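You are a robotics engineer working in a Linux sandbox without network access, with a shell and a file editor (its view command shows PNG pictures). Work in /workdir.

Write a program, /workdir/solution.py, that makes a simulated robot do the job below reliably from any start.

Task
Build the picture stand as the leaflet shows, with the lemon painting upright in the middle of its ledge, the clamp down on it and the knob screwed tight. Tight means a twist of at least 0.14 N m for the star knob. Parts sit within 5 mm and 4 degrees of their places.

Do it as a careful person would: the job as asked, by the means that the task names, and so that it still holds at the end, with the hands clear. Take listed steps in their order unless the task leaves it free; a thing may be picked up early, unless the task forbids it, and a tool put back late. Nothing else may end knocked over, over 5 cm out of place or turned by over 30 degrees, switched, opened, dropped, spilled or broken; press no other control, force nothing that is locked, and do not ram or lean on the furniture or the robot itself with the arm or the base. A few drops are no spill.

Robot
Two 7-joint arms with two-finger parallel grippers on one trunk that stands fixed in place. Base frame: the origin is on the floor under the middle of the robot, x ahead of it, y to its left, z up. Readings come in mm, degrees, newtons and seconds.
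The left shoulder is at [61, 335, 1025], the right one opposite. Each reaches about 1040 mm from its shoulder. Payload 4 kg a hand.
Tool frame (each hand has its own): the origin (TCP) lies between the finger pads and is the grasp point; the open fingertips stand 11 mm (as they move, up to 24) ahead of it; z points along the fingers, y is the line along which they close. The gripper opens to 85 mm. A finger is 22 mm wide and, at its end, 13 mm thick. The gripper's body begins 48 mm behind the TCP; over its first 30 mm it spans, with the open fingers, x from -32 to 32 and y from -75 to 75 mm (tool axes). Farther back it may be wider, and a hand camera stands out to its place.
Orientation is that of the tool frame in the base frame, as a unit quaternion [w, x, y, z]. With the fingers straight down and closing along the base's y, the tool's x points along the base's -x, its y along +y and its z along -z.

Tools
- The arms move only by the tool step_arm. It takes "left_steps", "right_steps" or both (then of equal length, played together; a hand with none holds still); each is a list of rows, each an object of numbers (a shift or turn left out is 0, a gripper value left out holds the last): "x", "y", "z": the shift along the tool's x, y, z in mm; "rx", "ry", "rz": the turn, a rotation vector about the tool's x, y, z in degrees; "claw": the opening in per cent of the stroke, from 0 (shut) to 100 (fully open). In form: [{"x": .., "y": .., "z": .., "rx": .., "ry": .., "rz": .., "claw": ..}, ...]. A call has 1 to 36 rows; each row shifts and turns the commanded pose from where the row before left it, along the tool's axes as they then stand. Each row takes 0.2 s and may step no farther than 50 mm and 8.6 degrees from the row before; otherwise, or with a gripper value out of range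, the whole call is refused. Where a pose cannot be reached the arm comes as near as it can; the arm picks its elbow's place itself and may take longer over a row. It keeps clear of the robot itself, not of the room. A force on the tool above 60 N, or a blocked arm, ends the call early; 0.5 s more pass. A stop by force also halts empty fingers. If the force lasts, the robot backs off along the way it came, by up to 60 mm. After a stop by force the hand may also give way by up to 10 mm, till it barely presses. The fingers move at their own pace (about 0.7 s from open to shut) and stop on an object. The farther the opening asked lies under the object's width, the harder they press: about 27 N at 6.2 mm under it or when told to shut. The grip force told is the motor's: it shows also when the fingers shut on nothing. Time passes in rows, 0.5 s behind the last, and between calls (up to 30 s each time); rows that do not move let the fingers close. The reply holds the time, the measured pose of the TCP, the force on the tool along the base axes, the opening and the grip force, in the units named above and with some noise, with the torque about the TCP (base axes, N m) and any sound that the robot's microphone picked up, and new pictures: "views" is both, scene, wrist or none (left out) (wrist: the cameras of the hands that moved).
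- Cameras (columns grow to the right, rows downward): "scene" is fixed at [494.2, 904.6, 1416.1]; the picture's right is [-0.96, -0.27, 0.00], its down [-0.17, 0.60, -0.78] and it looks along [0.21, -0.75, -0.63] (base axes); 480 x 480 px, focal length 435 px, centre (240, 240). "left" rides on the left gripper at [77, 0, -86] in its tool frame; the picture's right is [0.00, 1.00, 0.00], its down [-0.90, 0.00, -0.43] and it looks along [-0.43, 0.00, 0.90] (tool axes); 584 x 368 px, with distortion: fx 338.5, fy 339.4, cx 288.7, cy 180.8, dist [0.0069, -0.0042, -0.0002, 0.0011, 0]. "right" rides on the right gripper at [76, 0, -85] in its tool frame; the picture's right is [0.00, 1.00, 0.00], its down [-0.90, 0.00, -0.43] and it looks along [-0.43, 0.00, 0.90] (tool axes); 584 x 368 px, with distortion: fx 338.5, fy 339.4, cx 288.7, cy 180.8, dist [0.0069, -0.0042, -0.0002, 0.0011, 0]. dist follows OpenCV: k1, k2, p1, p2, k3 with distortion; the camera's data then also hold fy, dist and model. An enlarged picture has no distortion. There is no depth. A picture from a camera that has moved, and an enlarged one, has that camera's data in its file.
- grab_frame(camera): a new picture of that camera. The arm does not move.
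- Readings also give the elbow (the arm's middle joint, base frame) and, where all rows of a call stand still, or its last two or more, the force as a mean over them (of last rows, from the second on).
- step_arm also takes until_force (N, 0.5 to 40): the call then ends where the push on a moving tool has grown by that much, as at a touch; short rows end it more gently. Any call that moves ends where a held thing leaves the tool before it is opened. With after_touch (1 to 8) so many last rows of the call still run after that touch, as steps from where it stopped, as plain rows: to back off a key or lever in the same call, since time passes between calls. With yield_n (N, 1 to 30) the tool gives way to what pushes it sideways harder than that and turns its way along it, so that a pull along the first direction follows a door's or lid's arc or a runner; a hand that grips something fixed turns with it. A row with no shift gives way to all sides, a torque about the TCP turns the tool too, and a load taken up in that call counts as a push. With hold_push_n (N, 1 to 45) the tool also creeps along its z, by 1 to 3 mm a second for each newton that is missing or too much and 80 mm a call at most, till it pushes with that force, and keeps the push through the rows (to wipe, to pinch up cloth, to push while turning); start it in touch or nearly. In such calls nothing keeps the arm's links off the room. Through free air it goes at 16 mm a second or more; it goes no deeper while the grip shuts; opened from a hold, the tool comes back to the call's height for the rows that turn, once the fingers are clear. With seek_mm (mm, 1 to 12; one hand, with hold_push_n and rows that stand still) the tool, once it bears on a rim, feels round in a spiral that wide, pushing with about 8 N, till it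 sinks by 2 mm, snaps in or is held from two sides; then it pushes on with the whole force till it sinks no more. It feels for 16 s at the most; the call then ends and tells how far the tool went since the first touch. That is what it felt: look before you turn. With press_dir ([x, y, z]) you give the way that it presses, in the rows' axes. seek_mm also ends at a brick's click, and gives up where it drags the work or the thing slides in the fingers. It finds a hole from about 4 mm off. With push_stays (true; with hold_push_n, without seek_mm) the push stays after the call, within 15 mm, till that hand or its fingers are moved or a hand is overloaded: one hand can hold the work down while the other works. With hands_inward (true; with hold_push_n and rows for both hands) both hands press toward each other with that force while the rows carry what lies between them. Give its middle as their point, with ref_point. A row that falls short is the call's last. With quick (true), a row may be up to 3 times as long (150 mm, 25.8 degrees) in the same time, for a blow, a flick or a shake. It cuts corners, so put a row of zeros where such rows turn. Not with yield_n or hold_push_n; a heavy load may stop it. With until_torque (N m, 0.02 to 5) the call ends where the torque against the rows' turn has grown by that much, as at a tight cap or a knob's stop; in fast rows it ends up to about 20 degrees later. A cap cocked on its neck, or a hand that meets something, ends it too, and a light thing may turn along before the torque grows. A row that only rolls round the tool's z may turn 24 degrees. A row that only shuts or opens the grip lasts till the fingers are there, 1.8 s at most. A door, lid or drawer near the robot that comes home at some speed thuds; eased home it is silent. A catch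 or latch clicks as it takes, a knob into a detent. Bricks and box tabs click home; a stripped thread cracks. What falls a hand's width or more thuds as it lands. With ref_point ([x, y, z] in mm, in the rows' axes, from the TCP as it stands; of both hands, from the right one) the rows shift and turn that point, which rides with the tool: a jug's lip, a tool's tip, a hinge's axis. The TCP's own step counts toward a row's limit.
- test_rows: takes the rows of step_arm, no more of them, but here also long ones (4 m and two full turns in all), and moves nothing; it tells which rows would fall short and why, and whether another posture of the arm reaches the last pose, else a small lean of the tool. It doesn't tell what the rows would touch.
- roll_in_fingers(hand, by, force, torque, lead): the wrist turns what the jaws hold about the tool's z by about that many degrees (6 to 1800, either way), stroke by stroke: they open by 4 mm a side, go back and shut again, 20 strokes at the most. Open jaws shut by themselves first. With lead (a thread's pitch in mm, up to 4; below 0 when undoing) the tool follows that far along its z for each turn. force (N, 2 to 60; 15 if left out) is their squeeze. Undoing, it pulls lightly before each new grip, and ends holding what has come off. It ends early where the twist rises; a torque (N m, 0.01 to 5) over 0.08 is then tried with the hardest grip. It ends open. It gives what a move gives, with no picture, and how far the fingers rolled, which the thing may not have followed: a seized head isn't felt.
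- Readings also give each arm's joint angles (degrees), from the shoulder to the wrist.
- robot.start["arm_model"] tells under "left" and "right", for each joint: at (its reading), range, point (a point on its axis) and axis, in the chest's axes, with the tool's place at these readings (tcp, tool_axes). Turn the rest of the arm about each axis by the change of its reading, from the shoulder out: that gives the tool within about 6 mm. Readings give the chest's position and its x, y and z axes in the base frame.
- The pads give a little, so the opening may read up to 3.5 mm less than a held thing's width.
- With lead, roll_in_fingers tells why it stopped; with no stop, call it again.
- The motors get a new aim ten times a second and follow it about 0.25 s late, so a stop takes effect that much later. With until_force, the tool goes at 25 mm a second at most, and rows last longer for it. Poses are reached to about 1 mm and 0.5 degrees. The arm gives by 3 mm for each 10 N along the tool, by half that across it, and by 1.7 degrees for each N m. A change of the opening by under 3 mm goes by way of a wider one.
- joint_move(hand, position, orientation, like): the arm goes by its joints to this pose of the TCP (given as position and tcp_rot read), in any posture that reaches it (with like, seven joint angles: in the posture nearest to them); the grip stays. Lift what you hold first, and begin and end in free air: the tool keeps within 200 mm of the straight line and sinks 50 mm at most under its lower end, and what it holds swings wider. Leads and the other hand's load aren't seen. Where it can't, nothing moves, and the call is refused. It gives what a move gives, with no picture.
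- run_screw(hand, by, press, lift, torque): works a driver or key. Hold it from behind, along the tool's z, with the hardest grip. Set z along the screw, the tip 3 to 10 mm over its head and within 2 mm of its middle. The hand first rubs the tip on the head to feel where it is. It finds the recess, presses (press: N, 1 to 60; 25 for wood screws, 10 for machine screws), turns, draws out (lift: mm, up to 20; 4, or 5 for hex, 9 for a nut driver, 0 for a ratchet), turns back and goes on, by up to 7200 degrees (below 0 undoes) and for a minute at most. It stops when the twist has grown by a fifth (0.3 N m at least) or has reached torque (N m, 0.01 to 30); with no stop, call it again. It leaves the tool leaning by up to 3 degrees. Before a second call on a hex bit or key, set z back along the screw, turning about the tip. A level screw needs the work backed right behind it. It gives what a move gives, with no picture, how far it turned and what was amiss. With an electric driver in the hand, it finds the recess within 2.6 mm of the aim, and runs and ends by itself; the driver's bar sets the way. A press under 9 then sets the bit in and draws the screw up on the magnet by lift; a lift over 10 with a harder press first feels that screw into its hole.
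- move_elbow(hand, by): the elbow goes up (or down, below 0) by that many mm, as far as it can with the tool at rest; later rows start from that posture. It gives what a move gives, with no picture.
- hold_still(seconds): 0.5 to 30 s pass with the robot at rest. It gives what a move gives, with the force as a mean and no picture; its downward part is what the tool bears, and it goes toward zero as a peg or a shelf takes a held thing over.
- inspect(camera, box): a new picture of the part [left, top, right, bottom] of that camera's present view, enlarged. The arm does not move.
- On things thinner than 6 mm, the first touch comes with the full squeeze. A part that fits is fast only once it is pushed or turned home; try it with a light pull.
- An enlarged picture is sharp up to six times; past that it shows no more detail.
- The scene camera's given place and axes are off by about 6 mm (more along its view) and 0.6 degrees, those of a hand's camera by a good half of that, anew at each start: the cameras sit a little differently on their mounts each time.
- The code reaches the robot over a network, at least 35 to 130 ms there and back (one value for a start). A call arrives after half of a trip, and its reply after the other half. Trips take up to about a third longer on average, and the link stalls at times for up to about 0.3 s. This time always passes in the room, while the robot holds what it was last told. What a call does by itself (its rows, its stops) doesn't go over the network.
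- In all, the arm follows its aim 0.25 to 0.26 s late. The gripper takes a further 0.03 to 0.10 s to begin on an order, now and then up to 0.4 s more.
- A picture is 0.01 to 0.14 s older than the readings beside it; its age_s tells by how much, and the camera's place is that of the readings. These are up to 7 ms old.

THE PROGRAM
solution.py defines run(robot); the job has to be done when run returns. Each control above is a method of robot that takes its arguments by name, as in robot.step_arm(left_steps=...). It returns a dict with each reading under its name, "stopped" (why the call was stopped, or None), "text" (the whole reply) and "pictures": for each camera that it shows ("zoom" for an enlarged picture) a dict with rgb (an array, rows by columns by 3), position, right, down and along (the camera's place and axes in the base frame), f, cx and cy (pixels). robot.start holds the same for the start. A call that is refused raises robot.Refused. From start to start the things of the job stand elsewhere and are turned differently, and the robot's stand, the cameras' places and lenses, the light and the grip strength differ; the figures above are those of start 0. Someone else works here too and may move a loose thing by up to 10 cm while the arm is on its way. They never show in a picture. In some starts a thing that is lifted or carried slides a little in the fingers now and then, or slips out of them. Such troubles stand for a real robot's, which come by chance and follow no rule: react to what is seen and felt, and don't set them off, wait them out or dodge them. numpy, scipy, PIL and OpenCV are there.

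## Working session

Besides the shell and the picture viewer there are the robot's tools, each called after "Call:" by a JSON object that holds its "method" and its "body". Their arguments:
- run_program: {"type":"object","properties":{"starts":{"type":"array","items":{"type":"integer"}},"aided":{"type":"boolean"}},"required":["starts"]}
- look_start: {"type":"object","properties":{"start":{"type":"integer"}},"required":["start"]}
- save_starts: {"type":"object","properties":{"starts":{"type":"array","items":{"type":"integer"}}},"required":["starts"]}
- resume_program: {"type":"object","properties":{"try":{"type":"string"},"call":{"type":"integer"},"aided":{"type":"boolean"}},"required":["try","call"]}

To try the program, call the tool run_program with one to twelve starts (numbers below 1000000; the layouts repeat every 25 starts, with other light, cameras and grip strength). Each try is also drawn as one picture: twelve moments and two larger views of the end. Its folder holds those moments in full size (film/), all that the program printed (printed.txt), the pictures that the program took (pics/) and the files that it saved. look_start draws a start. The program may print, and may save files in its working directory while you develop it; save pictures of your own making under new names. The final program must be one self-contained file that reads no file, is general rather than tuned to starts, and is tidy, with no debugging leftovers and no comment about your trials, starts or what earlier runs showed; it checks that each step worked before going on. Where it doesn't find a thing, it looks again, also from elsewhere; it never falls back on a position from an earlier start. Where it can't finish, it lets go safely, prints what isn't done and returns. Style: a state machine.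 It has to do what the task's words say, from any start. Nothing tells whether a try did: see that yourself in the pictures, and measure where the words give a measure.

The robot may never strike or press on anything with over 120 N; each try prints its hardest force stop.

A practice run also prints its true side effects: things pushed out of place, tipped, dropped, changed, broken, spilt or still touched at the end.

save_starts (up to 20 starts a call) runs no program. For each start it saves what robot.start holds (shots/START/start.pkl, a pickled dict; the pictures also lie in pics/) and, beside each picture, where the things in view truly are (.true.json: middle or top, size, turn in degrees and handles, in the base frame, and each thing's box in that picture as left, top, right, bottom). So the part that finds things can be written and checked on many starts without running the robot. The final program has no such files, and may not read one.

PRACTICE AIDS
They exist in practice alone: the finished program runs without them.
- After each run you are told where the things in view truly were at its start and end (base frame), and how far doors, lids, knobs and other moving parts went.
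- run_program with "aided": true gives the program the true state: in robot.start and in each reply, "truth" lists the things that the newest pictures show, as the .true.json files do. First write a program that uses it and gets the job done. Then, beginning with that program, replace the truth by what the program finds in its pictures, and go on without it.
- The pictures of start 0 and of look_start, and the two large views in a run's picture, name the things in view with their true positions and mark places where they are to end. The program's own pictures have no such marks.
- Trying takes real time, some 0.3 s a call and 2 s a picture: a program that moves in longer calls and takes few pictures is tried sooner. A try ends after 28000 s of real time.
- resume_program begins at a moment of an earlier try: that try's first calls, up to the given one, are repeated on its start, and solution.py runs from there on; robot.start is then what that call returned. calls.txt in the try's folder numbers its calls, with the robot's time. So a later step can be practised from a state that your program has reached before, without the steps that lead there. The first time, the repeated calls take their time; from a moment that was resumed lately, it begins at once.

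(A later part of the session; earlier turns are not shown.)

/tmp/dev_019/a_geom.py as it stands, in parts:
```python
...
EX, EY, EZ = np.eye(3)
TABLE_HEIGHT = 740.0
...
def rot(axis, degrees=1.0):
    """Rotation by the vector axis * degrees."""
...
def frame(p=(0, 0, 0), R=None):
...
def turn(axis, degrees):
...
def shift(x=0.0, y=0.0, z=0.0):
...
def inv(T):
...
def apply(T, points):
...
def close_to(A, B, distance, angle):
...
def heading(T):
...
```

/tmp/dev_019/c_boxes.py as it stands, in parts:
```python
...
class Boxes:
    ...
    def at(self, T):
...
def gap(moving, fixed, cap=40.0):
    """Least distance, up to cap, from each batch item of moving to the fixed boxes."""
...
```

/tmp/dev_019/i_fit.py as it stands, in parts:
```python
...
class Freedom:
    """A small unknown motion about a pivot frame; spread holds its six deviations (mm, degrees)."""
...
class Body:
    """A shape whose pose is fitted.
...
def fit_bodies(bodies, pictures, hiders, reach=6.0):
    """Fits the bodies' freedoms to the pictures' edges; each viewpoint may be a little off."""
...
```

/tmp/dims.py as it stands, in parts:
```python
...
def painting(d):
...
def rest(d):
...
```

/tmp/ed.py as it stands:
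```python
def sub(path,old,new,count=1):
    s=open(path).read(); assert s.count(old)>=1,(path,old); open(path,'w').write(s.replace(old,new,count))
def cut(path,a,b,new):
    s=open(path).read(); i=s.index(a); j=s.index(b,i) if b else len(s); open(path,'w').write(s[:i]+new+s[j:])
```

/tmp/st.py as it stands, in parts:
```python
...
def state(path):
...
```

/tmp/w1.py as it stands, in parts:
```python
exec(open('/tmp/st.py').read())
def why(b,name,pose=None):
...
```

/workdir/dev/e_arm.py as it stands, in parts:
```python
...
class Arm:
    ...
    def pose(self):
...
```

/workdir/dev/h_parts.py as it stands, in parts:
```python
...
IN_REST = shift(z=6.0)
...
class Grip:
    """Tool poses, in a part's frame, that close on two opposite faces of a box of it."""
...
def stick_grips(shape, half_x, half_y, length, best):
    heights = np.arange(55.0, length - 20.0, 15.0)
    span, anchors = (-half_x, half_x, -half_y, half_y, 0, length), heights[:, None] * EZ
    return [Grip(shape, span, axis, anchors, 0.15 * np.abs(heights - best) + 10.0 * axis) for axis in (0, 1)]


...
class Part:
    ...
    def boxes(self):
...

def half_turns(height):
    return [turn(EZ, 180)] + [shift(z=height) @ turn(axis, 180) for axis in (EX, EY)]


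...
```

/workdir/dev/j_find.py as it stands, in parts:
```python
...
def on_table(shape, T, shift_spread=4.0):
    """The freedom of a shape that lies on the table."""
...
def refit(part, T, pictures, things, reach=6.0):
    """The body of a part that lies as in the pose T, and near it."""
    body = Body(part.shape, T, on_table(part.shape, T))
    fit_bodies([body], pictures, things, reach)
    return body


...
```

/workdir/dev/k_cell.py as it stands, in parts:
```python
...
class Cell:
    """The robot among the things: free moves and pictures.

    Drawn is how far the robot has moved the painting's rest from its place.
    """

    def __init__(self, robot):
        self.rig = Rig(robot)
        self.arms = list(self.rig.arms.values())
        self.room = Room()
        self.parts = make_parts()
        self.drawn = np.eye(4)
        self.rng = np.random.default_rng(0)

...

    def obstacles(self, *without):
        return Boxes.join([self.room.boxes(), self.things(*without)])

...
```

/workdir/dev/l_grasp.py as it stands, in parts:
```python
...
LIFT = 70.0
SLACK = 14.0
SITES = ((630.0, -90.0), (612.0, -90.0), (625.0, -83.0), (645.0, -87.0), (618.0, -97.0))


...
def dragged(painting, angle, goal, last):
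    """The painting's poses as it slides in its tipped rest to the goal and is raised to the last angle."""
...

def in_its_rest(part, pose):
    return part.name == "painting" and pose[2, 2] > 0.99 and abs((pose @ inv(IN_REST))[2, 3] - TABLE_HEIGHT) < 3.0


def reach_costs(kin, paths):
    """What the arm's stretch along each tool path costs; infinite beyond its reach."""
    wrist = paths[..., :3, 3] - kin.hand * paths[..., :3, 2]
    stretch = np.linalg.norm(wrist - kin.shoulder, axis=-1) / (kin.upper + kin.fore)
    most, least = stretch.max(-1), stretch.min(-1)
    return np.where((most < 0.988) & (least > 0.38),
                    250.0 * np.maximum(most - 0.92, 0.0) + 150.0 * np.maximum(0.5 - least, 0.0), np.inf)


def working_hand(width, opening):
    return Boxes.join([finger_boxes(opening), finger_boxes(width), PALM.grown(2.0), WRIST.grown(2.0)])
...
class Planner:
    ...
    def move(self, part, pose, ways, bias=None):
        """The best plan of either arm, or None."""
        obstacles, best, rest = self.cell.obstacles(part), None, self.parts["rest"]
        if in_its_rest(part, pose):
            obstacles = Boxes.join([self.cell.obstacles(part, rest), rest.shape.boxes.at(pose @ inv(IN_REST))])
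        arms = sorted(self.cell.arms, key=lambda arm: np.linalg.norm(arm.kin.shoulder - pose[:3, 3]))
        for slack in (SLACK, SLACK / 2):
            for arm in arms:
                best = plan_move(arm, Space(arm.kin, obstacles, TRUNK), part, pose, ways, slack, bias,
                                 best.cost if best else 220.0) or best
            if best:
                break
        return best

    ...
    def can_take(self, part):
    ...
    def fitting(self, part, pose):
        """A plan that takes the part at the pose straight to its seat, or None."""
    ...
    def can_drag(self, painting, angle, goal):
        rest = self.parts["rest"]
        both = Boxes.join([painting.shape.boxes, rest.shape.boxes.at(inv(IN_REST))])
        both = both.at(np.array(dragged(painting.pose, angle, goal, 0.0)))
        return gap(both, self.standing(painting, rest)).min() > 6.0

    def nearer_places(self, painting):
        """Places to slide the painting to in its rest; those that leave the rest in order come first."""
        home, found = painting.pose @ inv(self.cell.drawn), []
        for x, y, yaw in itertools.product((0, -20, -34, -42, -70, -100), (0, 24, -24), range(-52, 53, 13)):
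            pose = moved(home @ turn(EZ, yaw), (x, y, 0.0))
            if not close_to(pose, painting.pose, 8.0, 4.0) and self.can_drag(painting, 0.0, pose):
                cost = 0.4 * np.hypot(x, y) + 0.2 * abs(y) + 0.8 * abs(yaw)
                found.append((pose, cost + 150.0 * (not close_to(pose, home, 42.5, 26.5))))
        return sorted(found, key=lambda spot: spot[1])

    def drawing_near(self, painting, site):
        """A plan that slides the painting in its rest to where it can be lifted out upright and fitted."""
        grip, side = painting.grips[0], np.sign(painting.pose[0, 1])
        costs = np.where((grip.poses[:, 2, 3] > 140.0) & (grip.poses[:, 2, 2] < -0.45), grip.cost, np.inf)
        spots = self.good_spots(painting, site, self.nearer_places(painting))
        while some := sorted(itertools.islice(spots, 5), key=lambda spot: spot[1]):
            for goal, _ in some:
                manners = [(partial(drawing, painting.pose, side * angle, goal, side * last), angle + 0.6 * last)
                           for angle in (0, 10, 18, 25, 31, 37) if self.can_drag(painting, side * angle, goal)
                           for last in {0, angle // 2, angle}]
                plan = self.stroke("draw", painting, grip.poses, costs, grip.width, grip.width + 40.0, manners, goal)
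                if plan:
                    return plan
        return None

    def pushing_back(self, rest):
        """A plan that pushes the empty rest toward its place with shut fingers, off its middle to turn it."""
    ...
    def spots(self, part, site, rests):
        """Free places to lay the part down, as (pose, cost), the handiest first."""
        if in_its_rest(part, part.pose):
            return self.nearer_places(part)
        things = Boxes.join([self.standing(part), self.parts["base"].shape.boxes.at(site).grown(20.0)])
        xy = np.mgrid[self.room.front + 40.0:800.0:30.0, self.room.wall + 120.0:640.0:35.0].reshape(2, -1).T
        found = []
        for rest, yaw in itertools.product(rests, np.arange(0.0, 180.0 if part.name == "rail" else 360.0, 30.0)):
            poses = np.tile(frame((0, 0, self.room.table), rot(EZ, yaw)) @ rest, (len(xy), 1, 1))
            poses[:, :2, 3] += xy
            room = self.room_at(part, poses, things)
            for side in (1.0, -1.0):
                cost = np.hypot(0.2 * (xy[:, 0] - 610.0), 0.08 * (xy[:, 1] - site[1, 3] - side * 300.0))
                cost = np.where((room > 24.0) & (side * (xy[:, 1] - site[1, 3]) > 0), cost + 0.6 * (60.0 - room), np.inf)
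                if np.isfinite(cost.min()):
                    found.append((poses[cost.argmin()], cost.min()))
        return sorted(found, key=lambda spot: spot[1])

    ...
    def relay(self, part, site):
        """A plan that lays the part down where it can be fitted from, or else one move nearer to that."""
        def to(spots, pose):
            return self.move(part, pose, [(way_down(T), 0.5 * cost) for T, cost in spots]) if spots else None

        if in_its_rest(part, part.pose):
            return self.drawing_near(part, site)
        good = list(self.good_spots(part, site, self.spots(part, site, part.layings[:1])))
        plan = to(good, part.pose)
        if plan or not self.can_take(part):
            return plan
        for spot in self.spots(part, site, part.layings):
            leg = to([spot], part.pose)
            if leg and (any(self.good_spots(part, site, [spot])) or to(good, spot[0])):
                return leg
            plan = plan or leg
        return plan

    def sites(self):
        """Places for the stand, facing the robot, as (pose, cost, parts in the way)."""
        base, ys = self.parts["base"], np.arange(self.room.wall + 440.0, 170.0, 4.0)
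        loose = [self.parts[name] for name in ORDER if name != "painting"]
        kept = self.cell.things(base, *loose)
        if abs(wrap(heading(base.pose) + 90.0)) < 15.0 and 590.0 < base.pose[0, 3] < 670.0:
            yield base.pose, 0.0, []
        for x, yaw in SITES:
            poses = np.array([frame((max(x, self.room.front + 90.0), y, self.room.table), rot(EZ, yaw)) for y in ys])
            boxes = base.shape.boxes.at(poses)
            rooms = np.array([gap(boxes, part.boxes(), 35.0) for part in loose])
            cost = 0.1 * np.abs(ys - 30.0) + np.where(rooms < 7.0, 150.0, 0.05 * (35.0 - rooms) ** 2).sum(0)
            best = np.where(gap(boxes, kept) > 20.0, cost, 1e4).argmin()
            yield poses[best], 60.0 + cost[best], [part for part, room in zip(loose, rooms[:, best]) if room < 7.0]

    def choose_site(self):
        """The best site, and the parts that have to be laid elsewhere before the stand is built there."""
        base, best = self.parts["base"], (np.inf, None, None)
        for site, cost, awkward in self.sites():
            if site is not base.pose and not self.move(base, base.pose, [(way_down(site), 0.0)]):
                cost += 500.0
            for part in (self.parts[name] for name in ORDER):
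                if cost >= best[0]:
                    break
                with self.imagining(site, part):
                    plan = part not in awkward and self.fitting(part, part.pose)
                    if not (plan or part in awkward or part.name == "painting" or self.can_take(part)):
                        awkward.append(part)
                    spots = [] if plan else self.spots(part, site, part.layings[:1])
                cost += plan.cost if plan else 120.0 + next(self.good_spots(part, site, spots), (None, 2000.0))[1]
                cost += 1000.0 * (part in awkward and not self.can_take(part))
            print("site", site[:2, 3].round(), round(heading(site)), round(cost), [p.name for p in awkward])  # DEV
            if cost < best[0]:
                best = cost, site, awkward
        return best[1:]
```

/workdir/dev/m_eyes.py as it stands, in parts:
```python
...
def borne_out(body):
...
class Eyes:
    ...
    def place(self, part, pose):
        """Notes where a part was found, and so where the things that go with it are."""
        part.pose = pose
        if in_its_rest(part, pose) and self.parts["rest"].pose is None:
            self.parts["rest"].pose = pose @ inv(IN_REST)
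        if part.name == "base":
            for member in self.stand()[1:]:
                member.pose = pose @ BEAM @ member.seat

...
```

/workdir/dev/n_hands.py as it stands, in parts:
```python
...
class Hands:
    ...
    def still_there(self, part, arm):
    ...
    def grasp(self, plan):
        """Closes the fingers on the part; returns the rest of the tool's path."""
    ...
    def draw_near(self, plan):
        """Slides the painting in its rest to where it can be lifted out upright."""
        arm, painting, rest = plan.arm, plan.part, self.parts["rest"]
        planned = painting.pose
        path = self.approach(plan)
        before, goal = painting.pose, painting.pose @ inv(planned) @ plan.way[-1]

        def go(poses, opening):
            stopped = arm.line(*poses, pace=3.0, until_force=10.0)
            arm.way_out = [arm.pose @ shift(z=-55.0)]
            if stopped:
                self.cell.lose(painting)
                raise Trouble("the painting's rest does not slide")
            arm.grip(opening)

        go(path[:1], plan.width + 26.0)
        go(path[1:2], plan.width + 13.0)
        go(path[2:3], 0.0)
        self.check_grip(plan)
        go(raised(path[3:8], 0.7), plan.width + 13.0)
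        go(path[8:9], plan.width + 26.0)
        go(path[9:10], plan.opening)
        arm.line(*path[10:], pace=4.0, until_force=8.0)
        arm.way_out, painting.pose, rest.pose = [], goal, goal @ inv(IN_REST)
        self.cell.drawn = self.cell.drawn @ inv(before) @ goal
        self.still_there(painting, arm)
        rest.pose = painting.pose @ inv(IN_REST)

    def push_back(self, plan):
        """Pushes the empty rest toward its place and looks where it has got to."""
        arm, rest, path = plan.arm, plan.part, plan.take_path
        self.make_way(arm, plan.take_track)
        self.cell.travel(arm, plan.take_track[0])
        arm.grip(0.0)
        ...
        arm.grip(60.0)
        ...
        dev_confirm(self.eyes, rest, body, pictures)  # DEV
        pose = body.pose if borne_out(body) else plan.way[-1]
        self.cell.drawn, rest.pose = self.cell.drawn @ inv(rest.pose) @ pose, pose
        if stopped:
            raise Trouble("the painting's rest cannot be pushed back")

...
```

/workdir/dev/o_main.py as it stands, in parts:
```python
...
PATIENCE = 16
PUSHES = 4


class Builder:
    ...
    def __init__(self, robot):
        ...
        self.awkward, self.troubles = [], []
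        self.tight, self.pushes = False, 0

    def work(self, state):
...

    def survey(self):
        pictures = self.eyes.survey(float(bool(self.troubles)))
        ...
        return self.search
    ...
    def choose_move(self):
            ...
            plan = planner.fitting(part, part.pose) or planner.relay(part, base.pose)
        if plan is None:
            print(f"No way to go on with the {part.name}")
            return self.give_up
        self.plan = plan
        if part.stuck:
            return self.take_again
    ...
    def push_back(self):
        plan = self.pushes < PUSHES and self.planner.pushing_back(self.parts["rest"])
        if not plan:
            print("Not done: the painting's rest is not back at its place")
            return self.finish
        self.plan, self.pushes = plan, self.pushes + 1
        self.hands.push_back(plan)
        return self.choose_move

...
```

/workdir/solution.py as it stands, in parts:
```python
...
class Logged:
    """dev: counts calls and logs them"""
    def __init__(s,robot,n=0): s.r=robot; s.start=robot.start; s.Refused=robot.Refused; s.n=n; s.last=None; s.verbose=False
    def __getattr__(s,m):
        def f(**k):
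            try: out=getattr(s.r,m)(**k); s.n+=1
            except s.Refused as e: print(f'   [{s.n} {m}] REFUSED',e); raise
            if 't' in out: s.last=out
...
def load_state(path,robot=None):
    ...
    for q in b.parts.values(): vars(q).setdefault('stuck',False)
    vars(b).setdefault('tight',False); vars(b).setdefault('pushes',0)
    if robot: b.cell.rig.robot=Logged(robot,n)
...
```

```bash
cd /workdir; grep -n -B8 -A14 "Trouble" runs/023_start5/printed.txt | cut -c1-220 | head -60; sed -n 36,75p runs/023_start3/calls.txt | cut -c1-200
```

```text
18-site [625.   7.] -83 776 ['clamp']
19-site [645.  15.] -87 769 ['clamp']
20-site [618.  -5.] -97 830 ['clamp']
21-[33] t=74 cpu=76 choose_move
22-[33] t=74 cpu=94 take clamp right cost 26 w 50 grasp [  0. -15.  18.] [0.  0.9 0.5] [ 634. -450.]
23-    [36] confirm clamp 328 0.87 0.85 [-0.2  0.  -0.1 -0.   0.1  0. ]
24-    [38] confirm clamp 315 0.78 0.76 [ 0.1  0.   0.1 -0.   0.1 -0. ]
25-    [40] confirm clamp 300 0.66 0.58 [ 0.3  0.  -0.1  0.  -0.2 -0. ]
26:Trouble: the fingers stand at 54 mm on the clamp
27-[41] t=118 cpu=94 recover
28-[44] t=124 cpu=94 search
29-[44] t=124 cpu=94 choose_move
30-[44] t=124 cpu=113 take clamp right cost 26 w 50 grasp [  0. -15.  18.] [0.  0.9 0.5] [ 634. -450.]
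31-    [47] confirm clamp 327 0.85 0.84 [-0.8  0.   2.8 -0.   0.1  0. ]
32-    [49] confirm clamp 314 0.75 0.71 [-0.4  0.  -0.  -0.   0.1 -0. ]
33-    [51] confirm clamp 299 0.68 0.59 [ 0.4  0.  -0.2  0.  -0.1  0. ]
34-[55] t=158 cpu=114 carry
35-[61] t=176 cpu=116 set_down
36-    [74] confirm clamp 730 0.63 0.5 [ 0.2 -0.   0.3 -0.   0.2 -0. ]
37-[74] t=192 cpu=116 search
38-[74] t=192 cpu=116 choose_move
39-[74] t=192 cpu=116 take mast left cost 60 w 28 grasp [  0. -22. 244.] [0.  1.  0.3] fits
40-    [78] confirm mast 360 0.94 0.78 [-0.4 -0.   0.1 -0.   0.1  0. ]
36 117.2 s grab_frame
37 120.1 s step_arm
38 120.2 s grab_frame
39 123.2 s step_arm
40 123.3 s grab_frame
41 124.3 s step_arm
42 125.8 s step_arm
43 129.1 s step_arm
44 130.7 s hold_still
45 132.2 s step_arm
46 135.8 s step_arm
47 138.3 s joint_move
48 140.9 s joint_move
49 142.3 s hold_still
50 142.4 s grab_frame
51 149.1 s joint_move
52 150.5 s hold_still
53 150.6 s grab_frame
54 154.5 s joint_move
55 155.9 s hold_still
56 156.1 s grab_frame
57 165.3 s joint_move
58 166.2 s step_arm
59 166.3 s grab_frame
60 169.3 s step_arm
61 169.4 s grab_frame
62 172.3 s step_arm
63 172.5 s grab_frame
64 173.4 s step_arm
65 175.1 s step_arm
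66 177.6 s step_arm
67 179.2 s step_arm
68 183.9 s joint_move
69 188.1 s joint_move
70 190.3 s joint_move
71 192.1 s joint_move
72 193.9 s joint_move
73 195.6 s joint_move
74 197.1 s hold_still
75 197.2 s grab_frame
```

```bash
cd /workdir; for d in runs/01[4-9]_* runs/02*_*; do n=$(head -3000 $d/printed.txt | grep -c " take "); s=$(head -3000 $d/printed.txt | grep -c "left the tool"); l=$(head -3000 $d/printed.txt | grep -c "has slid"); echo "$d takes $n slips $s slid $l"; head -3000 $d/printed.txt | grep "left the tool" | cut -c1-90; done 2>/dev/null
```

```text
runs/014_start1 takes 2 slips 0 slid 0
runs/014_start10 takes 2 slips 0 slid 0
runs/015_start1 takes 0 slips 0 slid 0
runs/016_start10 takes 6 slips 0 slid 0
runs/017_start10 takes 0 slips 0 slid 0
runs/018_start10 takes 0 slips 0 slid 0
runs/019_start4 takes 8 slips 2 slid 1
   [75 joint_move] STOP stopped (left hand): the held thing left the tool; the commanded p
Trouble: the left arm was stopped on its way: stopped (left hand): the held thing left the
runs/019_start8 takes 9 slips 3 slid 0
   [114 step_arm] STOP stopped in row 8 (left hand): the held thing left the tool; the com
   [367 joint_move] STOP stopped (left hand): the held thing left the tool; the commanded 
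Trouble: the left arm was stopped on its way: stopped (left hand): the held thing left the
runs/020_start8 takes 0 slips 0 slid 0
runs/021_start1 takes 0 slips 0 slid 0
runs/022_start1 takes 0 slips 0 slid 0
runs/023_start0 takes 9 slips 0 slid 0
runs/023_start2 takes 11 slips 0 slid 0
runs/023_start3 takes 12 slips 2 slid 1
   [43 step_arm] STOP stopped in row 9 (right hand): the held thing left the tool; the com
   [336 step_arm] STOP stopped in row 9 (left hand): the held thing left the tool; the com
runs/023_start5 takes 11 slips 0 slid 0
runs/023_start6 takes 13 slips 0 slid 0
runs/023_start7 takes 329 slips 0 slid 0
```

```bash
cd /workdir; cp -r dev /tmp/dev_023; cat /tmp/t13.py; cat dev/a_geom.py | sed -n 1,90p; grep -n "def \|^[A-Z_]* =" dev/c_boxes.py dev/g_shape.py dev/f_pic.py; sed -n '/^def fingertip/,$p' dev/c_boxes.py
```

```text
exec(open('/workdir/dev/off.py').read()); exec(load_code(*'abcdefghijkl'))
np.set_printoptions(precision=0,suppress=True,linewidth=190)
for s in map(int,sys.argv[1:]):
    c=known(s); P=c.parts; pl=Planner(c); t=time.time()
    site,awk=pl.choose_site(); out=[f'{time.time()-t:.0f}s']
    def relay(p):
        t0=time.time(); q=pl.relay(p,site)
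        if q is None: out.append(f'[{p.name} NO RELAY]'); return False
        if q.purpose=='draw':
            d=inv(p.pose)@q.way[-1]; c.drawn=c.drawn@d; P['rest'].pose=q.way[-1]@inv(IN_REST)
            ang=difference(q.take_path[5]@inv(q.grasp),p.pose)[1]
            out.append(f'[DRAW {q.arm.name[0]}{q.cost:.0f} tip {ang:.0f} by {q.way[-1][:2,3]-p.pose[:2,3]} {heading(d):.0f} grasp {q.grasp[:3,3]} {time.time()-t0:.0f}s]'); p.pose=q.way[-1]; return True
        p.pose=q.way[-1]; out.append(f'[{p.name}->{q.arm.name[0]}{q.cost:.0f} {p.pose[:2,3]}]'); return True
    for p in awk: relay(p)
    q=pl.move(P['base'],P['base'].pose,[(way_down(site),0)]); out.append('base '+('----' if q is None else f'{q.arm.name[0]}{q.cost:.0f}'))
    P['base'].pose=site
    for n in ORDER:
        p=P[n]
        for k in range(3):
            q=pl.fitting(p,p.pose)
            if q or not relay(p): break
        out.append(f'{n[:5]} '+('----' if q is None else f'{q.arm.name[0]}{q.cost:.0f}'))
        p.pose=site@BEAM@p.seat; p.fitted=True
    if not close_to(c.drawn,np.eye(4),46,27.5):
        q=pl.pushing_back(P['rest']); out.append('PUSH '+('----' if q is None else f'{q.arm.name[0]}{q.cost:.0f} left {difference(q.way[-1],P["rest"].pose@inv(c.drawn))}'))
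    print('==',s,site[:2,3],round(heading(site)),*out,round(time.time()-t),flush=True)
import itertools
from contextlib import contextmanager
from dataclasses import dataclass
from functools import partial

import cv2
import numpy as np
from scipy import ndimage
from scipy.spatial import ConvexHull
from scipy.spatial.transform import Rotation

HANDS = ("left", "right")
EX, EY, EZ = np.eye(3)
TABLE_HEIGHT = 740.0


# ---------------------------------------------------------------- geometry

def unit(v):
    v = np.asarray(v, float)
    return v / (np.linalg.norm(v, axis=-1, keepdims=True) + 1e-12)


def rot(axis, degrees=1.0):
    """Rotation by the vector axis * degrees."""
    return Rotation.from_rotvec(np.radians(np.asarray(axis, float) * degrees)).as_matrix()


def rotvec(R):
    return np.degrees(Rotation.from_matrix(R).as_rotvec())


def frame(p=(0, 0, 0), R=None):
    T = np.eye(4)
    T[:3, 3] = p
    if R is not None:
        T[:3, :3] = R
    return T


def turn(axis, degrees):
    return frame(R=rot(axis, degrees))


def shift(x=0.0, y=0.0, z=0.0):
    return frame((x, y, z))


def moved(T, d):
    """T displaced by the base-frame vector d."""
    return frame(T[:3, 3] + d, T[:3, :3])


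def inv(T):
    return frame(-T[:3, :3].T @ T[:3, 3], T[:3, :3].T)


def apply(T, points):
    return np.asarray(points, float) @ T[:3, :3].T + T[:3, 3]


def tool_frame(p, along, closing):
    z = unit(along)
    y = unit(closing - z * (z @ closing))
    return frame(p, np.stack([np.cross(y, z), y, z], 1))


def difference(A, B):
    """Distance in mm and angle in degrees between two poses."""
    return (np.linalg.norm(A[:3, 3] - B[:3, 3]),
            np.linalg.norm(rotvec(A[:3, :3].T @ B[:3, :3])))


def close_to(A, B, distance, angle):
    return bool(np.all(np.array(difference(A, B)) < (distance, angle)))


def between(A, B, t):
    w = rotvec(A[:3, :3].T @ B[:3, :3])
    return frame(A[:3, 3] + t * (B[:3, 3] - A[:3, 3]), A[:3, :3] @ rot(w, t))


def heading(T):
    return np.degrees(np.arctan2(T[1, 0], T[0, 0]))


def wrap(degrees):
    return (degrees + 180.0) % 360.0 - 180.0


dev/c_boxes.py:6:    def __init__(self, centre, axes, half, radius):
dev/c_boxes.py:10:    def of(spans, radius=0.0):
dev/c_boxes.py:17:    def join(groups):
dev/c_boxes.py:24:    def at(self, T):
dev/c_boxes.py:29:    def grown(self, by):
dev/c_boxes.py:32:    def some(self, which):
dev/c_boxes.py:35:    def item(self, i):
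dev/c_boxes.py:38:    def corners(self):
dev/c_boxes.py:44:def gap(moving, fixed, cap=40.0):
dev/c_boxes.py:77:def hidden(eye, points, boxes, shrink=0.0):
dev/c_boxes.py:90:def fingertip(opening):
dev/c_boxes.py:95:def finger_boxes(opening):
dev/c_boxes.py:103:PALM = Boxes.of([(-20, 20, -76, 76, -92, -56), (-20, 20, -40, 40, -60, -46),
dev/c_boxes.py:106:WRIST = Boxes.of([(-12, 12, -12, 12, -240, -122)], 25.0)
dev/c_boxes.py:107:TRUNK = Boxes.of([(-170, 170, -430, 430, 600, 760), (-130, -20, -45, 45, 700, 1900)])
dev/c_boxes.py:110:def hand_boxes(opening):
dev/c_boxes.py:114:def limb_boxes(kin, points):
dev/g_shape.py:6:    def __init__(self):
dev/g_shape.py:10:    def edge(self, a, b, n1, n2, radius):
dev/g_shape.py:21:    def outline(self, points, normal, radius, closed=True):
dev/g_shape.py:27:    def block(self, span, radius=1.0, T=np.eye(4), edges=True):
dev/g_shape.py:36:    def hole(self, x, z, half_x, half_y, up, T=np.eye(4)):
dev/g_shape.py:40:    def ring(self, T, radius, inward=False, rounding=0.3):
dev/g_shape.py:44:    def rod(self, radius, z0, z1):
dev/g_shape.py:50:    def taper(self, levels):
dev/g_shape.py:59:    def finish(self):
dev/g_shape.py:74:    def resting_poses(self, twins):
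dev/g_shape.py:91:    def propped_poses(self, rest):
dev/f_pic.py:6:    def __init__(self, data, arm, position, blockers):
dev/f_pic.py:24:    def pose(self):
dev/f_pic.py:27:    def project(self, points, pose=None):
dev/f_pic.py:33:    def rays(self, pixels):
dev/f_pic.py:37:    def on_plane(self, pixels, z):
dev/f_pic.py:42:    def inside(self, pixels, border=0.0):
dev/f_pic.py:45:    def unblocked(self, hiders=None):
dev/f_pic.py:57:    def from_above(self, image, grid, z, mode=cv2.INTER_LINEAR):
dev/f_pic.py:70:    def __init__(self, x0, x1, y0, y1, step):
dev/f_pic.py:74:    def place(self, row, column):
dev/f_pic.py:78:def grain_matches(pictures, table):
dev/f_pic.py:117:def calibrate(arms, pictures):
dev/f_pic.py:119:    def residuals(x):
dev/f_pic.py:125:    def solve(x, scales, table_spread):
def fingertip(opening):
    """How far the fingertips stand ahead of the TCP."""
    return 24.0 - 57.0 * (1.0 - np.sqrt(1.0 - ((opening / 2.0 - 6.0) / 57.0) ** 2))


def finger_boxes(opening):
    h, t = opening / 2.0, fingertip(opening)
    return Boxes.of([(x0, x1, s * y0, s * y1, z0, z1) for s in (1, -1)
                     for x0, x1, y0, y1, z0, z1 in ((-11, 11, h, h + 13, t - 38, t),
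                                                    (-15, 15, h, h + 31, t - 58, t - 37),
                                                    (-20, 20, 58, 76, -60, -32))])


PALM = Boxes.of([(-20, 20, -76, 76, -92, -56), (-20, 20, -40, 40, -60, -46),
                 (-56, -30, -18, 18, -120, -80), (58, 100, -17, 17, -122, -80),
                 (30, 82, -50, 50, -167, -140)])
WRIST = Boxes.of([(-12, 12, -12, 12, -240, -122)], 25.0)
TRUNK = Boxes.of([(-170, 170, -430, 430, 600, 760), (-130, -20, -45, 45, 700, 1900)])


def hand_boxes(opening):
    return Boxes.join([finger_boxes(opening), PALM, WRIST])


def limb_boxes(kin, points):
    """Capsules for forearm, elbow, wrist, wrist link, upper arm and base column."""
    ends = ((3, 5), (3, 3), (5, 5), (5, 6), (1, 3), (0, 1))
    a, b = (points[:, [e[k] for e in ends]] for k in (0, 1))
    b[:, 3] = (a[:, 3] + b[:, 3]) / 2
    axes = np.zeros(a.shape + (3,))
    axes[..., 2] = z = unit(b - a + 1e-6 * EZ)
    axes[..., 0] = x = unit(np.cross(z, (0.36, 0.48, 0.8)))
    axes[..., 1] = np.cross(z, x)
    half = np.array([kin.fore, 0, 0, 84.0, kin.upper, 130.0])[:, None] * EZ / 2
    return Boxes((a + b) / 2, axes, half, np.array([48.0, 66.0, 58.0, 44.0, 54.0, 54.0]))
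```

```bash
cd /workdir; export OPENBLAS_NUM_THREADS=1; cat > /tmp/e1.py <<'E'
exec(open('/tmp/ed.py').read())
H,J,K,L,M,N,O,Y=[f'/workdir/dev/{n}.py' for n in 'h_parts j_find k_cell l_grasp m_eyes n_hands o_main y_dev'.split()]
# sticks: shallower grasps allow steeper slants
sub(H,"""    return [Grip(shape, span, axis, anchors, 0.15 * np.abs(heights - best) + 10.0 * axis) for axis in (0, 1)]""",
"""    return [Grip(shape, span, axis, anchors, 0.15 * np.abs(heights - best) + 10.0 * axis,
                 depths=(-3.0, -1.0, 1.0, 3.0, 5.0, 10.0)) for axis in (0, 1)]""")
# painting in its rest
cut(L,"def in_its_rest","def reach_costs","")
sub(H,"def half_turns(height):",'''def in_its_rest(part, pose):
    return part.name == "painting" and pose[2, 2] > 0.99 and abs((pose @ inv(IN_REST))[2, 3] - TABLE_HEIGHT) < 3.0


def stood_up(painting):
    """The upright pose of a painting that leans in the play of its rest."""
    return frame(apply(painting, 8.0 * EZ) - 8.0 * EZ, rot(EZ, heading(painting)))


def rest_under(painting):
    return stood_up(painting) @ inv(IN_REST)


def half_turns(height):''')
sub(J,'''    body = Body(part.shape, T, on_table(part.shape, T))
    fit_bodies([body], pictures, things, reach)
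    return body
''','''    starts, bodies = [T], []
    if in_its_rest(part, T):
        starts += [stood_up(T) @ shift(z=z) @ turn(EX, lean) @ shift(z=-z) for z in (8, 160) for lean in (3.5, -3.5)]
    for start in starts:
        lean = [Freedom(start, (0, 0, 0, 1.0, 0, 0))] if len(starts) > 1 else []
        bodies.append(Body(part.shape, start, on_table(part.shape, start), *lean))
        fit_bodies(bodies[-1:], pictures, things, reach)
        if bodies[-1].support > 0.7:
            break
    return max(bodies, key=lambda body: body.support)
''')
sub(K,"""    Drawn is how far the robot has moved the painting's rest from its place.
""","""    Drawn is how far the robot has moved the painting's rest from its place, and touched is where the rest
    stood before a move that is not yet counted in that.
""")
sub(K,"        self.drawn = np.eye(4)\n","        self.drawn, self.touched = np.eye(4), None\n")
sub(K,"    def obstacles(self, *without):",'''    def note_rest(self, pose):
        if self.touched is not None:
            self.drawn, self.touched = self.drawn @ inv(self.touched) @ pose, None
        self.parts["rest"].pose = pose

    def obstacles(self, *without):''')
sub(M,"""            self.parts["rest"].pose = pose @ inv(IN_REST)""","""            self.cell.note_rest(rest_under(pose))""")
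sub(L,"rest.shape.boxes.at(pose @ inv(IN_REST))","rest.shape.boxes.at(rest_under(pose))")
sub(L,"dragged(painting.pose, angle, goal, 0.0)","dragged(stood_up(painting.pose), angle, goal, 0.0)")
sub(L,"""        home, found = painting.pose @ inv(self.cell.drawn), []""","""        home, found = stood_up(painting.pose) @ inv(self.cell.drawn), []""")
sub(L,"if not close_to(pose, painting.pose, 8.0, 4.0) and","if not close_to(pose, painting.pose, 8.0, 6.0) and")
sub(L,"""        grip, side = painting.grips[0], np.sign(painting.pose[0, 1])""","""        grip, start, side = painting.grips[0], stood_up(painting.pose), np.sign(painting.pose[0, 1])""")
sub(L,"partial(drawing, painting.pose, side","partial(drawing, start, side")
sub(N,"""        before, goal = painting.pose, painting.pose @ inv(planned) @ plan.way[-1]
""","""        goal, self.cell.touched = stood_up(painting.pose @ inv(planned) @ plan.way[-1]), rest_under(painting.pose)
""")
sub(N,"""        arm.way_out, painting.pose, rest.pose = [], goal, goal @ inv(IN_REST)
        self.cell.drawn = self.cell.drawn @ inv(before) @ goal
        self.still_there(painting, arm)
        rest.pose = painting.pose @ inv(IN_REST)
""","""        arm.way_out, painting.pose, rest.pose = [], goal, rest_under(goal)
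        self.still_there(painting, arm)
        self.cell.note_rest(rest_under(painting.pose))
""")
sub(N,"""        pose = body.pose if borne_out(body) else plan.way[-1]
        self.cell.drawn, rest.pose = self.cell.drawn @ inv(rest.pose) @ pose, pose
""","""        self.cell.touched = rest.pose
        self.cell.note_rest(body.pose if borne_out(body) else plan.way[-1])
""")
# hand-over spots
cut(L,"            for side in (1.0, -1.0):\n                cost = np.hypot(0.2","        return sorted(found, key=lambda spot: spot[1])\n\n    def good_spots",'''            for y, extra in ((site[1, 3] + 300.0, 0.0), (site[1, 3] - 300.0, 0.0), (0.0, 25.0)):
                cost = extra + np.hypot(0.2 * (xy[:, 0] - 610.0), 0.08 * (xy[:, 1] - y)) + 0.6 * (60.0 - room)
                cost[(room < 24.0) | (np.abs(xy[:, 1] - y) > (130.0 if extra else 300.0))] = np.inf
                if np.isfinite(cost.min()):
                    found.append((poses[cost.argmin()], cost.min()))
''')
sub(L,"""        for spot in self.spots(part, site, part.layings):
            leg = to([spot], part.pose)
""","""        for spot in self.spots(part, site, part.layings):
            leg = not close_to(spot[0], part.pose, 40.0, 20.0) and to([spot], part.pose)
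""")
sub(L,"            plan = plan or leg\n","            plan = plan or leg or None\n")
# the knob is left where it stands
sub(L,"""            cost = 0.1 * np.abs(ys - 30.0) + np.where(rooms < 7.0, 150.0, 0.05 * (35.0 - rooms) ** 2).sum(0)
""","""            cost = 0.1 * np.abs(ys - 30.0) + np.where(rooms < 7.0, 150.0, 0.05 * (35.0 - rooms) ** 2).sum(0)
            cost += 12.0 * (KNOB_ROOM - gap(boxes, self.parts["knob"].boxes(), KNOB_ROOM).clip(0.0))
""")
sub(L,"SLACK = 14.0\n","SLACK = 14.0\nKNOB_ROOM = 45.0\n")
sub(L,"""                cost += 1000.0 * (part in awkward and not self.can_take(part))
""","""                if part in awkward:
                    cost += 500.0 * (part.name == "knob") + 1000.0 * (not self.can_take(part))
""")
# bounds
sub(O,"PUSHES = 4\n","MOVES_PER_PART = 9\n")
sub(O,"        self.tight, self.pushes = False, 0\n","        self.tight, self.moves = False, Counter()\n")
sub(O,"""        if plan is None:
            print(f"No way to go on with the {part.name}")
            return self.give_up
        self.plan = plan
""","""        if not self.adopt(plan):
            print(f"No way to go on with the {part.name}")
            return self.give_up
""")
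sub(O,"    def survey(self):",'''    def adopt(self, plan):
        """Takes up a plan, unless there is none or its part has been moved too often."""
        if plan is None or self.moves[plan.part.name] >= MOVES_PER_PART:
            return False
        self.plan = plan
        self.moves[plan.part.name] += 1
        return True

    def survey(self):''')
sub(O,"""        plan = self.pushes < PUSHES and self.planner.pushing_back(self.parts["rest"])
        if not plan:
""","""        if not self.adopt(self.planner.pushing_back(self.parts["rest"])):
""")
sub(O,"""        self.plan, self.pushes = plan, self.pushes + 1
        self.hands.push_back(plan)
""","""        self.hands.push_back(self.plan)
""")
sub('/workdir/dev/a_geom.py',"import itertools\n","import itertools\nfrom collections import Counter\n")
sub(Y,"""            try: out=getattr(s.r,m)(**k); s.n+=1
""","""            if s.n>s.n0+1100 or time.time()-s.t0>3900: raise SystemExit('dev limit')
            try: out=getattr(s.r,m)(**k); s.n+=1
""")
sub(Y,"s.last=None; s.verbose=False","s.last=None; s.verbose=False; s.n0=n; s.t0=time.time()")
sub(Y,"vars(b).setdefault('pushes',0)","vars(b).setdefault('moves',Counter()); vars(b.cell).setdefault('touched',None)")
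sub('/tmp/st.py',"    return b\n","    vars(b).setdefault('moves',Counter()); vars(b.cell).setdefault('touched',None)\n    return b\n")
E
python3 /tmp/e1.py; cat > /tmp/t20.py <<'E'
exec(open('/tmp/w1.py').read())
b=state('runs/023_start7/s_choose_move_209.pkl'); t=time.time()
p=b.parts['left post']; q=b.planner.fitting(p,p.pose); print(q and (q.cost,q.arm.name,q.grasp.round(1)),time.time()-t)
E
python3 /tmp/t20.py; (timeout 560 python3 /tmp/t13.py 0 1 2 3 4 5 > /tmp/o1 2>&1 & timeout 560 python3 /tmp/t13.py 6 7 8 9 10 11 > /tmp/o2 2>&1; wait); grep -v ^site /tmp/o1 /tmp/o2 | cut -c1-420
```

```text
(np.float64(41.54573747158565), 'left', array([[  0. ,  -1. ,   0. ,   0. ],
       [ -0.7,   0. ,   0.7, -19. ],
       [ -0.7,   0. ,  -0.7, 104. ],
       [  0. ,   0. ,   0. ,   1. ]])) 0.2966189384460449
/tmp/o1:== 0 [645.  95.] -87 34s [mast->l61 [550. 634.]] base l8 mast l44 right l27 left  l63 ledge l22 rail l32 [DRAW r16 tip 10 by [0. 0.] -13 grasp [ 12.   0. 164.] 8s] paint r44 clamp r22 knob r30 59
/tmp/o1:== 1 [625.  67.] -83 44s base l7 mast l29 right l27 left  l55 ledge l15 rail l42 [DRAW r35 tip 18 by [0. 0.] 26 grasp [ -3.   0. 164.] 17s] paint l65 clamp r18 knob r34 67
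/tmp/o1:== 2 [612.  51.] -90 50s base r11 mast l41 right l28 left  l67 [ledge->r21 [ 616. -384.]] ledge r13 rail l59 [DRAW r28 tip 10 by [0. 0.] 26 grasp [ -0.   0. 164.] 20s] paint l57 [clamp->r34 [ 574. -315.]] clamp r15 knob r32 133
/tmp/o1:== 3 [645.  -5.] -87 58s [mast->l47 [706. 301.]] base r12 mast l25 right l26 left  l33 [ledge->r25 [ 664. -532.]] ledge r15 rail l29 [DRAW r83 tip 31 by [-34.   0.] -52 grasp [  4.   0. 168.] 16s] paint r50 clamp r18 knob r39 PUSH r13 left (np.float64(32.730524751323514), np.float64(15.599999999999993)) 110
/tmp/o1:== 4 [625.  95.] -83 52s base l5 mast l39 right l33 left  l64 ledge l16 rail l59 [DRAW r38 tip 18 by [-34.   0.] -26 grasp [  8.   0. 167.] 13s] paint r56 clamp r17 knob r31 72
/tmp/o2:== 6 [625.  63.] -83 34s base l8 mast l28 right l44 left  l54 ledge l15 rail l25 [DRAW r47 tip 25 by [-34.   0.] 26 grasp [ -0.   0. 169.] 15s] paint l71 clamp r43 knob r35 55
/tmp/o2:== 7 [630. 151.] -90 35s base l11 mast l88 right l37 left  l84 ledge l24 rail l44 paint r83 clamp r12 knob r40 42
/tmp/o2:== 8 [645.  51.] -87 43s base r14 mast l31 right l26 left  l47 [ledge->l21 [616. 334.]] ledge l22 rail l46 [DRAW r33 tip 18 by [0. 0.] -26 grasp [ 12.   0. 164.] 10s] paint r46 clamp r17 knob r31 79
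/tmp/o2:== 9 [645.  99.] -87 38s base l10 mast l65 right l27 left  l63 [ledge->r26 [ 618. -230.]] ledge l18 rail l32 paint l106 clamp r51 knob r51 65
/tmp/o2:== 10 [628.  52.] -92 42s base l3 mast l43 right l27 left  l65 ledge l44 rail r37 [DRAW r31 tip 18 by [0. 0.] 26 grasp [ -6.   0. 162.] 20s] paint l64 clamp l15 knob r33 69
/tmp/o2:== 11 [649. -91.] -92 49s base r3 mast l26 right l30 left  l27 [ledge->r21 [ 616. -532.]] ledge r16 rail l100 [DRAW r40 tip 18 by [-42.   0.] -26 grasp [ 33.   0. 164.] 10s] paint r50 clamp r89 knob r56 87
```

```bash
cd /workdir; export OPENBLAS_NUM_THREADS=1; sed -n '/take knob/,/take base/p' runs/023_start0/printed.txt | cut -c1-200; ls runs/023_start0/*.pkl | tr '\n' ' '; python3 - <<'E'
import cv2,numpy as np
d='runs/023_start0/'
ims=[cv2.imread(d+n) for n in ('c65_knob_0.jpg','c65_knob_1.jpg','f73_knob_0.jpg','f73_knob_1.jpg')]
M=np.vstack([np.hstack(ims[:2]),np.hstack(ims[2:])]); cv2.imwrite('/tmp/m.png',cv2.resize(M,None,fx=0.7,fy=0.7,interpolation=cv2.INTER_AREA))
E
sed -n 74,102p dev/g_shape.py; sed -n 55,68p runs/023_start0/calls.txt
```

```text
[33] t=72 cpu=75 take knob right cost 46 w 27 grasp [-0.  0. 54.] [ 0.  0. -1.] [ 616. -453.]
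    [36] confirm knob 206 0.7 0.62 [ 0.  -0.1 -0.   0.  -0.   0.4]
    [38] confirm knob 217 0.67 0.59 [-0.3  0.  -0.   0.   0.  -0.2]
    [40] confirm knob 234 0.54 0.46 [ 0.1 -0.3 -0.  -0.   0.   0.3]
[43] t=119 cpu=76 carry
[52] t=141 cpu=78 set_down
    [65] confirm knob 370 0.13 0.1 [-2.6  2.1  0.  -0.   0.  -1.5]
[65] t=160 cpu=82 search
    [73] confirm ledge 972 0.75 0.69 [ 0.2 -0.1  0.   0.   0.   0. ]
    [73] confirm painting 171 0.84 0.73 [-0.1 -1.6  0.   0.   0.   1.3]
    [73] confirm block 227 0.62 0.59 [-0.4 -1.2 -0.   0.  -0.   0.1]
    knob [0.32, 0.42, 0.26, 0.29, 0.33, 0.28, 0.32, 0.25]
    knob [0.32, 0.57, 0.34, 0.37, 0.33, 0.44, 0.33, 0.33, 0.47, 0.35, 0.35, 0.32, 0.36, 0.37, 0.35, 0.38]
    [73] found knob [ 620. -445.  752.] up [0.87 0.5  0.  ]
[73] t=176 cpu=88 choose_move
[73] t=176 cpu=88 take base left cost 8 w 52 grasp [ -2. -28.  39.] [ 0.3 -0.2 -0.9] [625.  59.]
runs/023_start0/s_carry_113.pkl runs/023_start0/s_carry_163.pkl runs/023_start0/s_carry_214.pkl runs/023_start0/s_carry_265.pkl runs/023_start0/s_carry_311.pkl runs/023_start0/s_carry_389.pkl runs/023_start0/s_carry_43.pkl runs/023_start0/s_carry_430.pkl runs/023_start0/s_carry_84.pkl runs/023_start0/s_choose_move_102.pkl runs/023_start0/s_choose_move_148.pkl runs/023_start0/s_choose_move_198.pkl runs/023_start0/s_choose_move_249.pkl runs/023_start0/s_choose_move_297.pkl runs/023_start0/s_choose_move_33.pkl runs/023_start0/s_choose_move_354.pkl runs/023_start0/s_choose_move_379.pkl runs/023_start0/s_choose_move_417.pkl runs/023_start0/s_choose_move_461.pkl runs/023_start0/s_choose_move_73.pkl runs/023_start0/s_choose_site_33.pkl runs/023_start0/s_draw_near_354.pkl runs/023_start0/s_give_up_461.pkl runs/023_start0/s_insert_122.pkl runs/023_start0/s_insert_171.pkl runs/023_start0/s_insert_223.pkl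 runs/023_start0/s_insert_272.pkl runs/023_start0/s_insert_318.pkl runs/023_start0/s_insert_396.pkl runs/023_start0/s_insert_439.pkl runs/023_start0/s_search_102.pkl runs/023_start0/s_search_33.pkl runs/023_start0/s_search_65.pkl runs/023_start0/s_set_down_52.pkl runs/023_start0/s_set_down_89.pkl runs/023_start0/s_survey_0.pkl runs/023_start0/s_take_102.pkl runs/023_start0/s_take_148.pkl runs/023_start0/s_take_198.pkl runs/023_start0/s_take_249.pkl runs/023_start0/s_take_297.pkl runs/023_start0/s_take_33.pkl runs/023_start0/s_take_379.pkl runs/023_start0/s_take_417.pkl runs/023_start0/s_take_73.pkl     def resting_poses(self, twins):
        """The ways it can lie on a table, centred over the origin, the steadiest first."""
        points = self.boxes.corners()
        weight = np.average(self.boxes.centre, 0, self.boxes.half.prod(1))
        found = []
        for plane in np.unique(ConvexHull(points).equations.round(4), axis=0):
            down, height = plane[:3], -(plane[:3] @ weight + plane[3])
            if any((twin[:3, :3] @ down) @ other > 0.97 for twin in twins for _, other, _ in found):
                continue
            R = tool_frame((0, 0, 0), -down, np.cross(-down, EX if abs(down[0]) < 0.8 else EY))[:3, :3].T
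            foot = ((points - weight) @ R.T)[np.abs(points @ down + plane[3]) < 0.3, :2]
            margin = -ConvexHull(foot, qhull_options="QJ").equations[:, 2].max()
            if margin > 0.11 * height:
                middle = R @ self.middle
                found.append((margin / height, down, frame((-middle[0], -middle[1], -plane[3]), R)))
        return [T for _, _, T in sorted(found, key=lambda f: -f[0])]

    def propped_poses(self, rest):
        """Poses like the resting one, but on top of something or with one side on it."""
        corners = self.boxes.corners()
        found = [moved(rest, height * EZ) for height in (16.0, 32.0, 48.0)]
        for axis, length in zip((EY, EX), np.ptp(apply(rest, corners), axis=0)):
            for rise, side in itertools.product((15.0, 30.0, 48.0, 70.0, 100.0, 135.0), (1, -1)):
                if rise < 0.85 * length:
                    T = turn(axis, side * np.degrees(np.arcsin(rise / length))) @ rest
                    found.append(moved(T, -np.r_[apply(T, self.middle)[:2], apply(T, corners)[:, 2].min()]))
        return found


55 143.8 s hold_still
56 143.8 s grab_frame
57 148.9 s step_arm
58 152.5 s step_arm
59 154.7 s step_arm
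60 155.7 s step_arm
61 157.7 s step_arm
62 159.1 s step_arm
63 159.1 s grab_frame
64 160.5 s hold_still
65 160.6 s grab_frame
66 164.5 s joint_move
67 168.1 s joint_move
68 170.1 s joint_move
```

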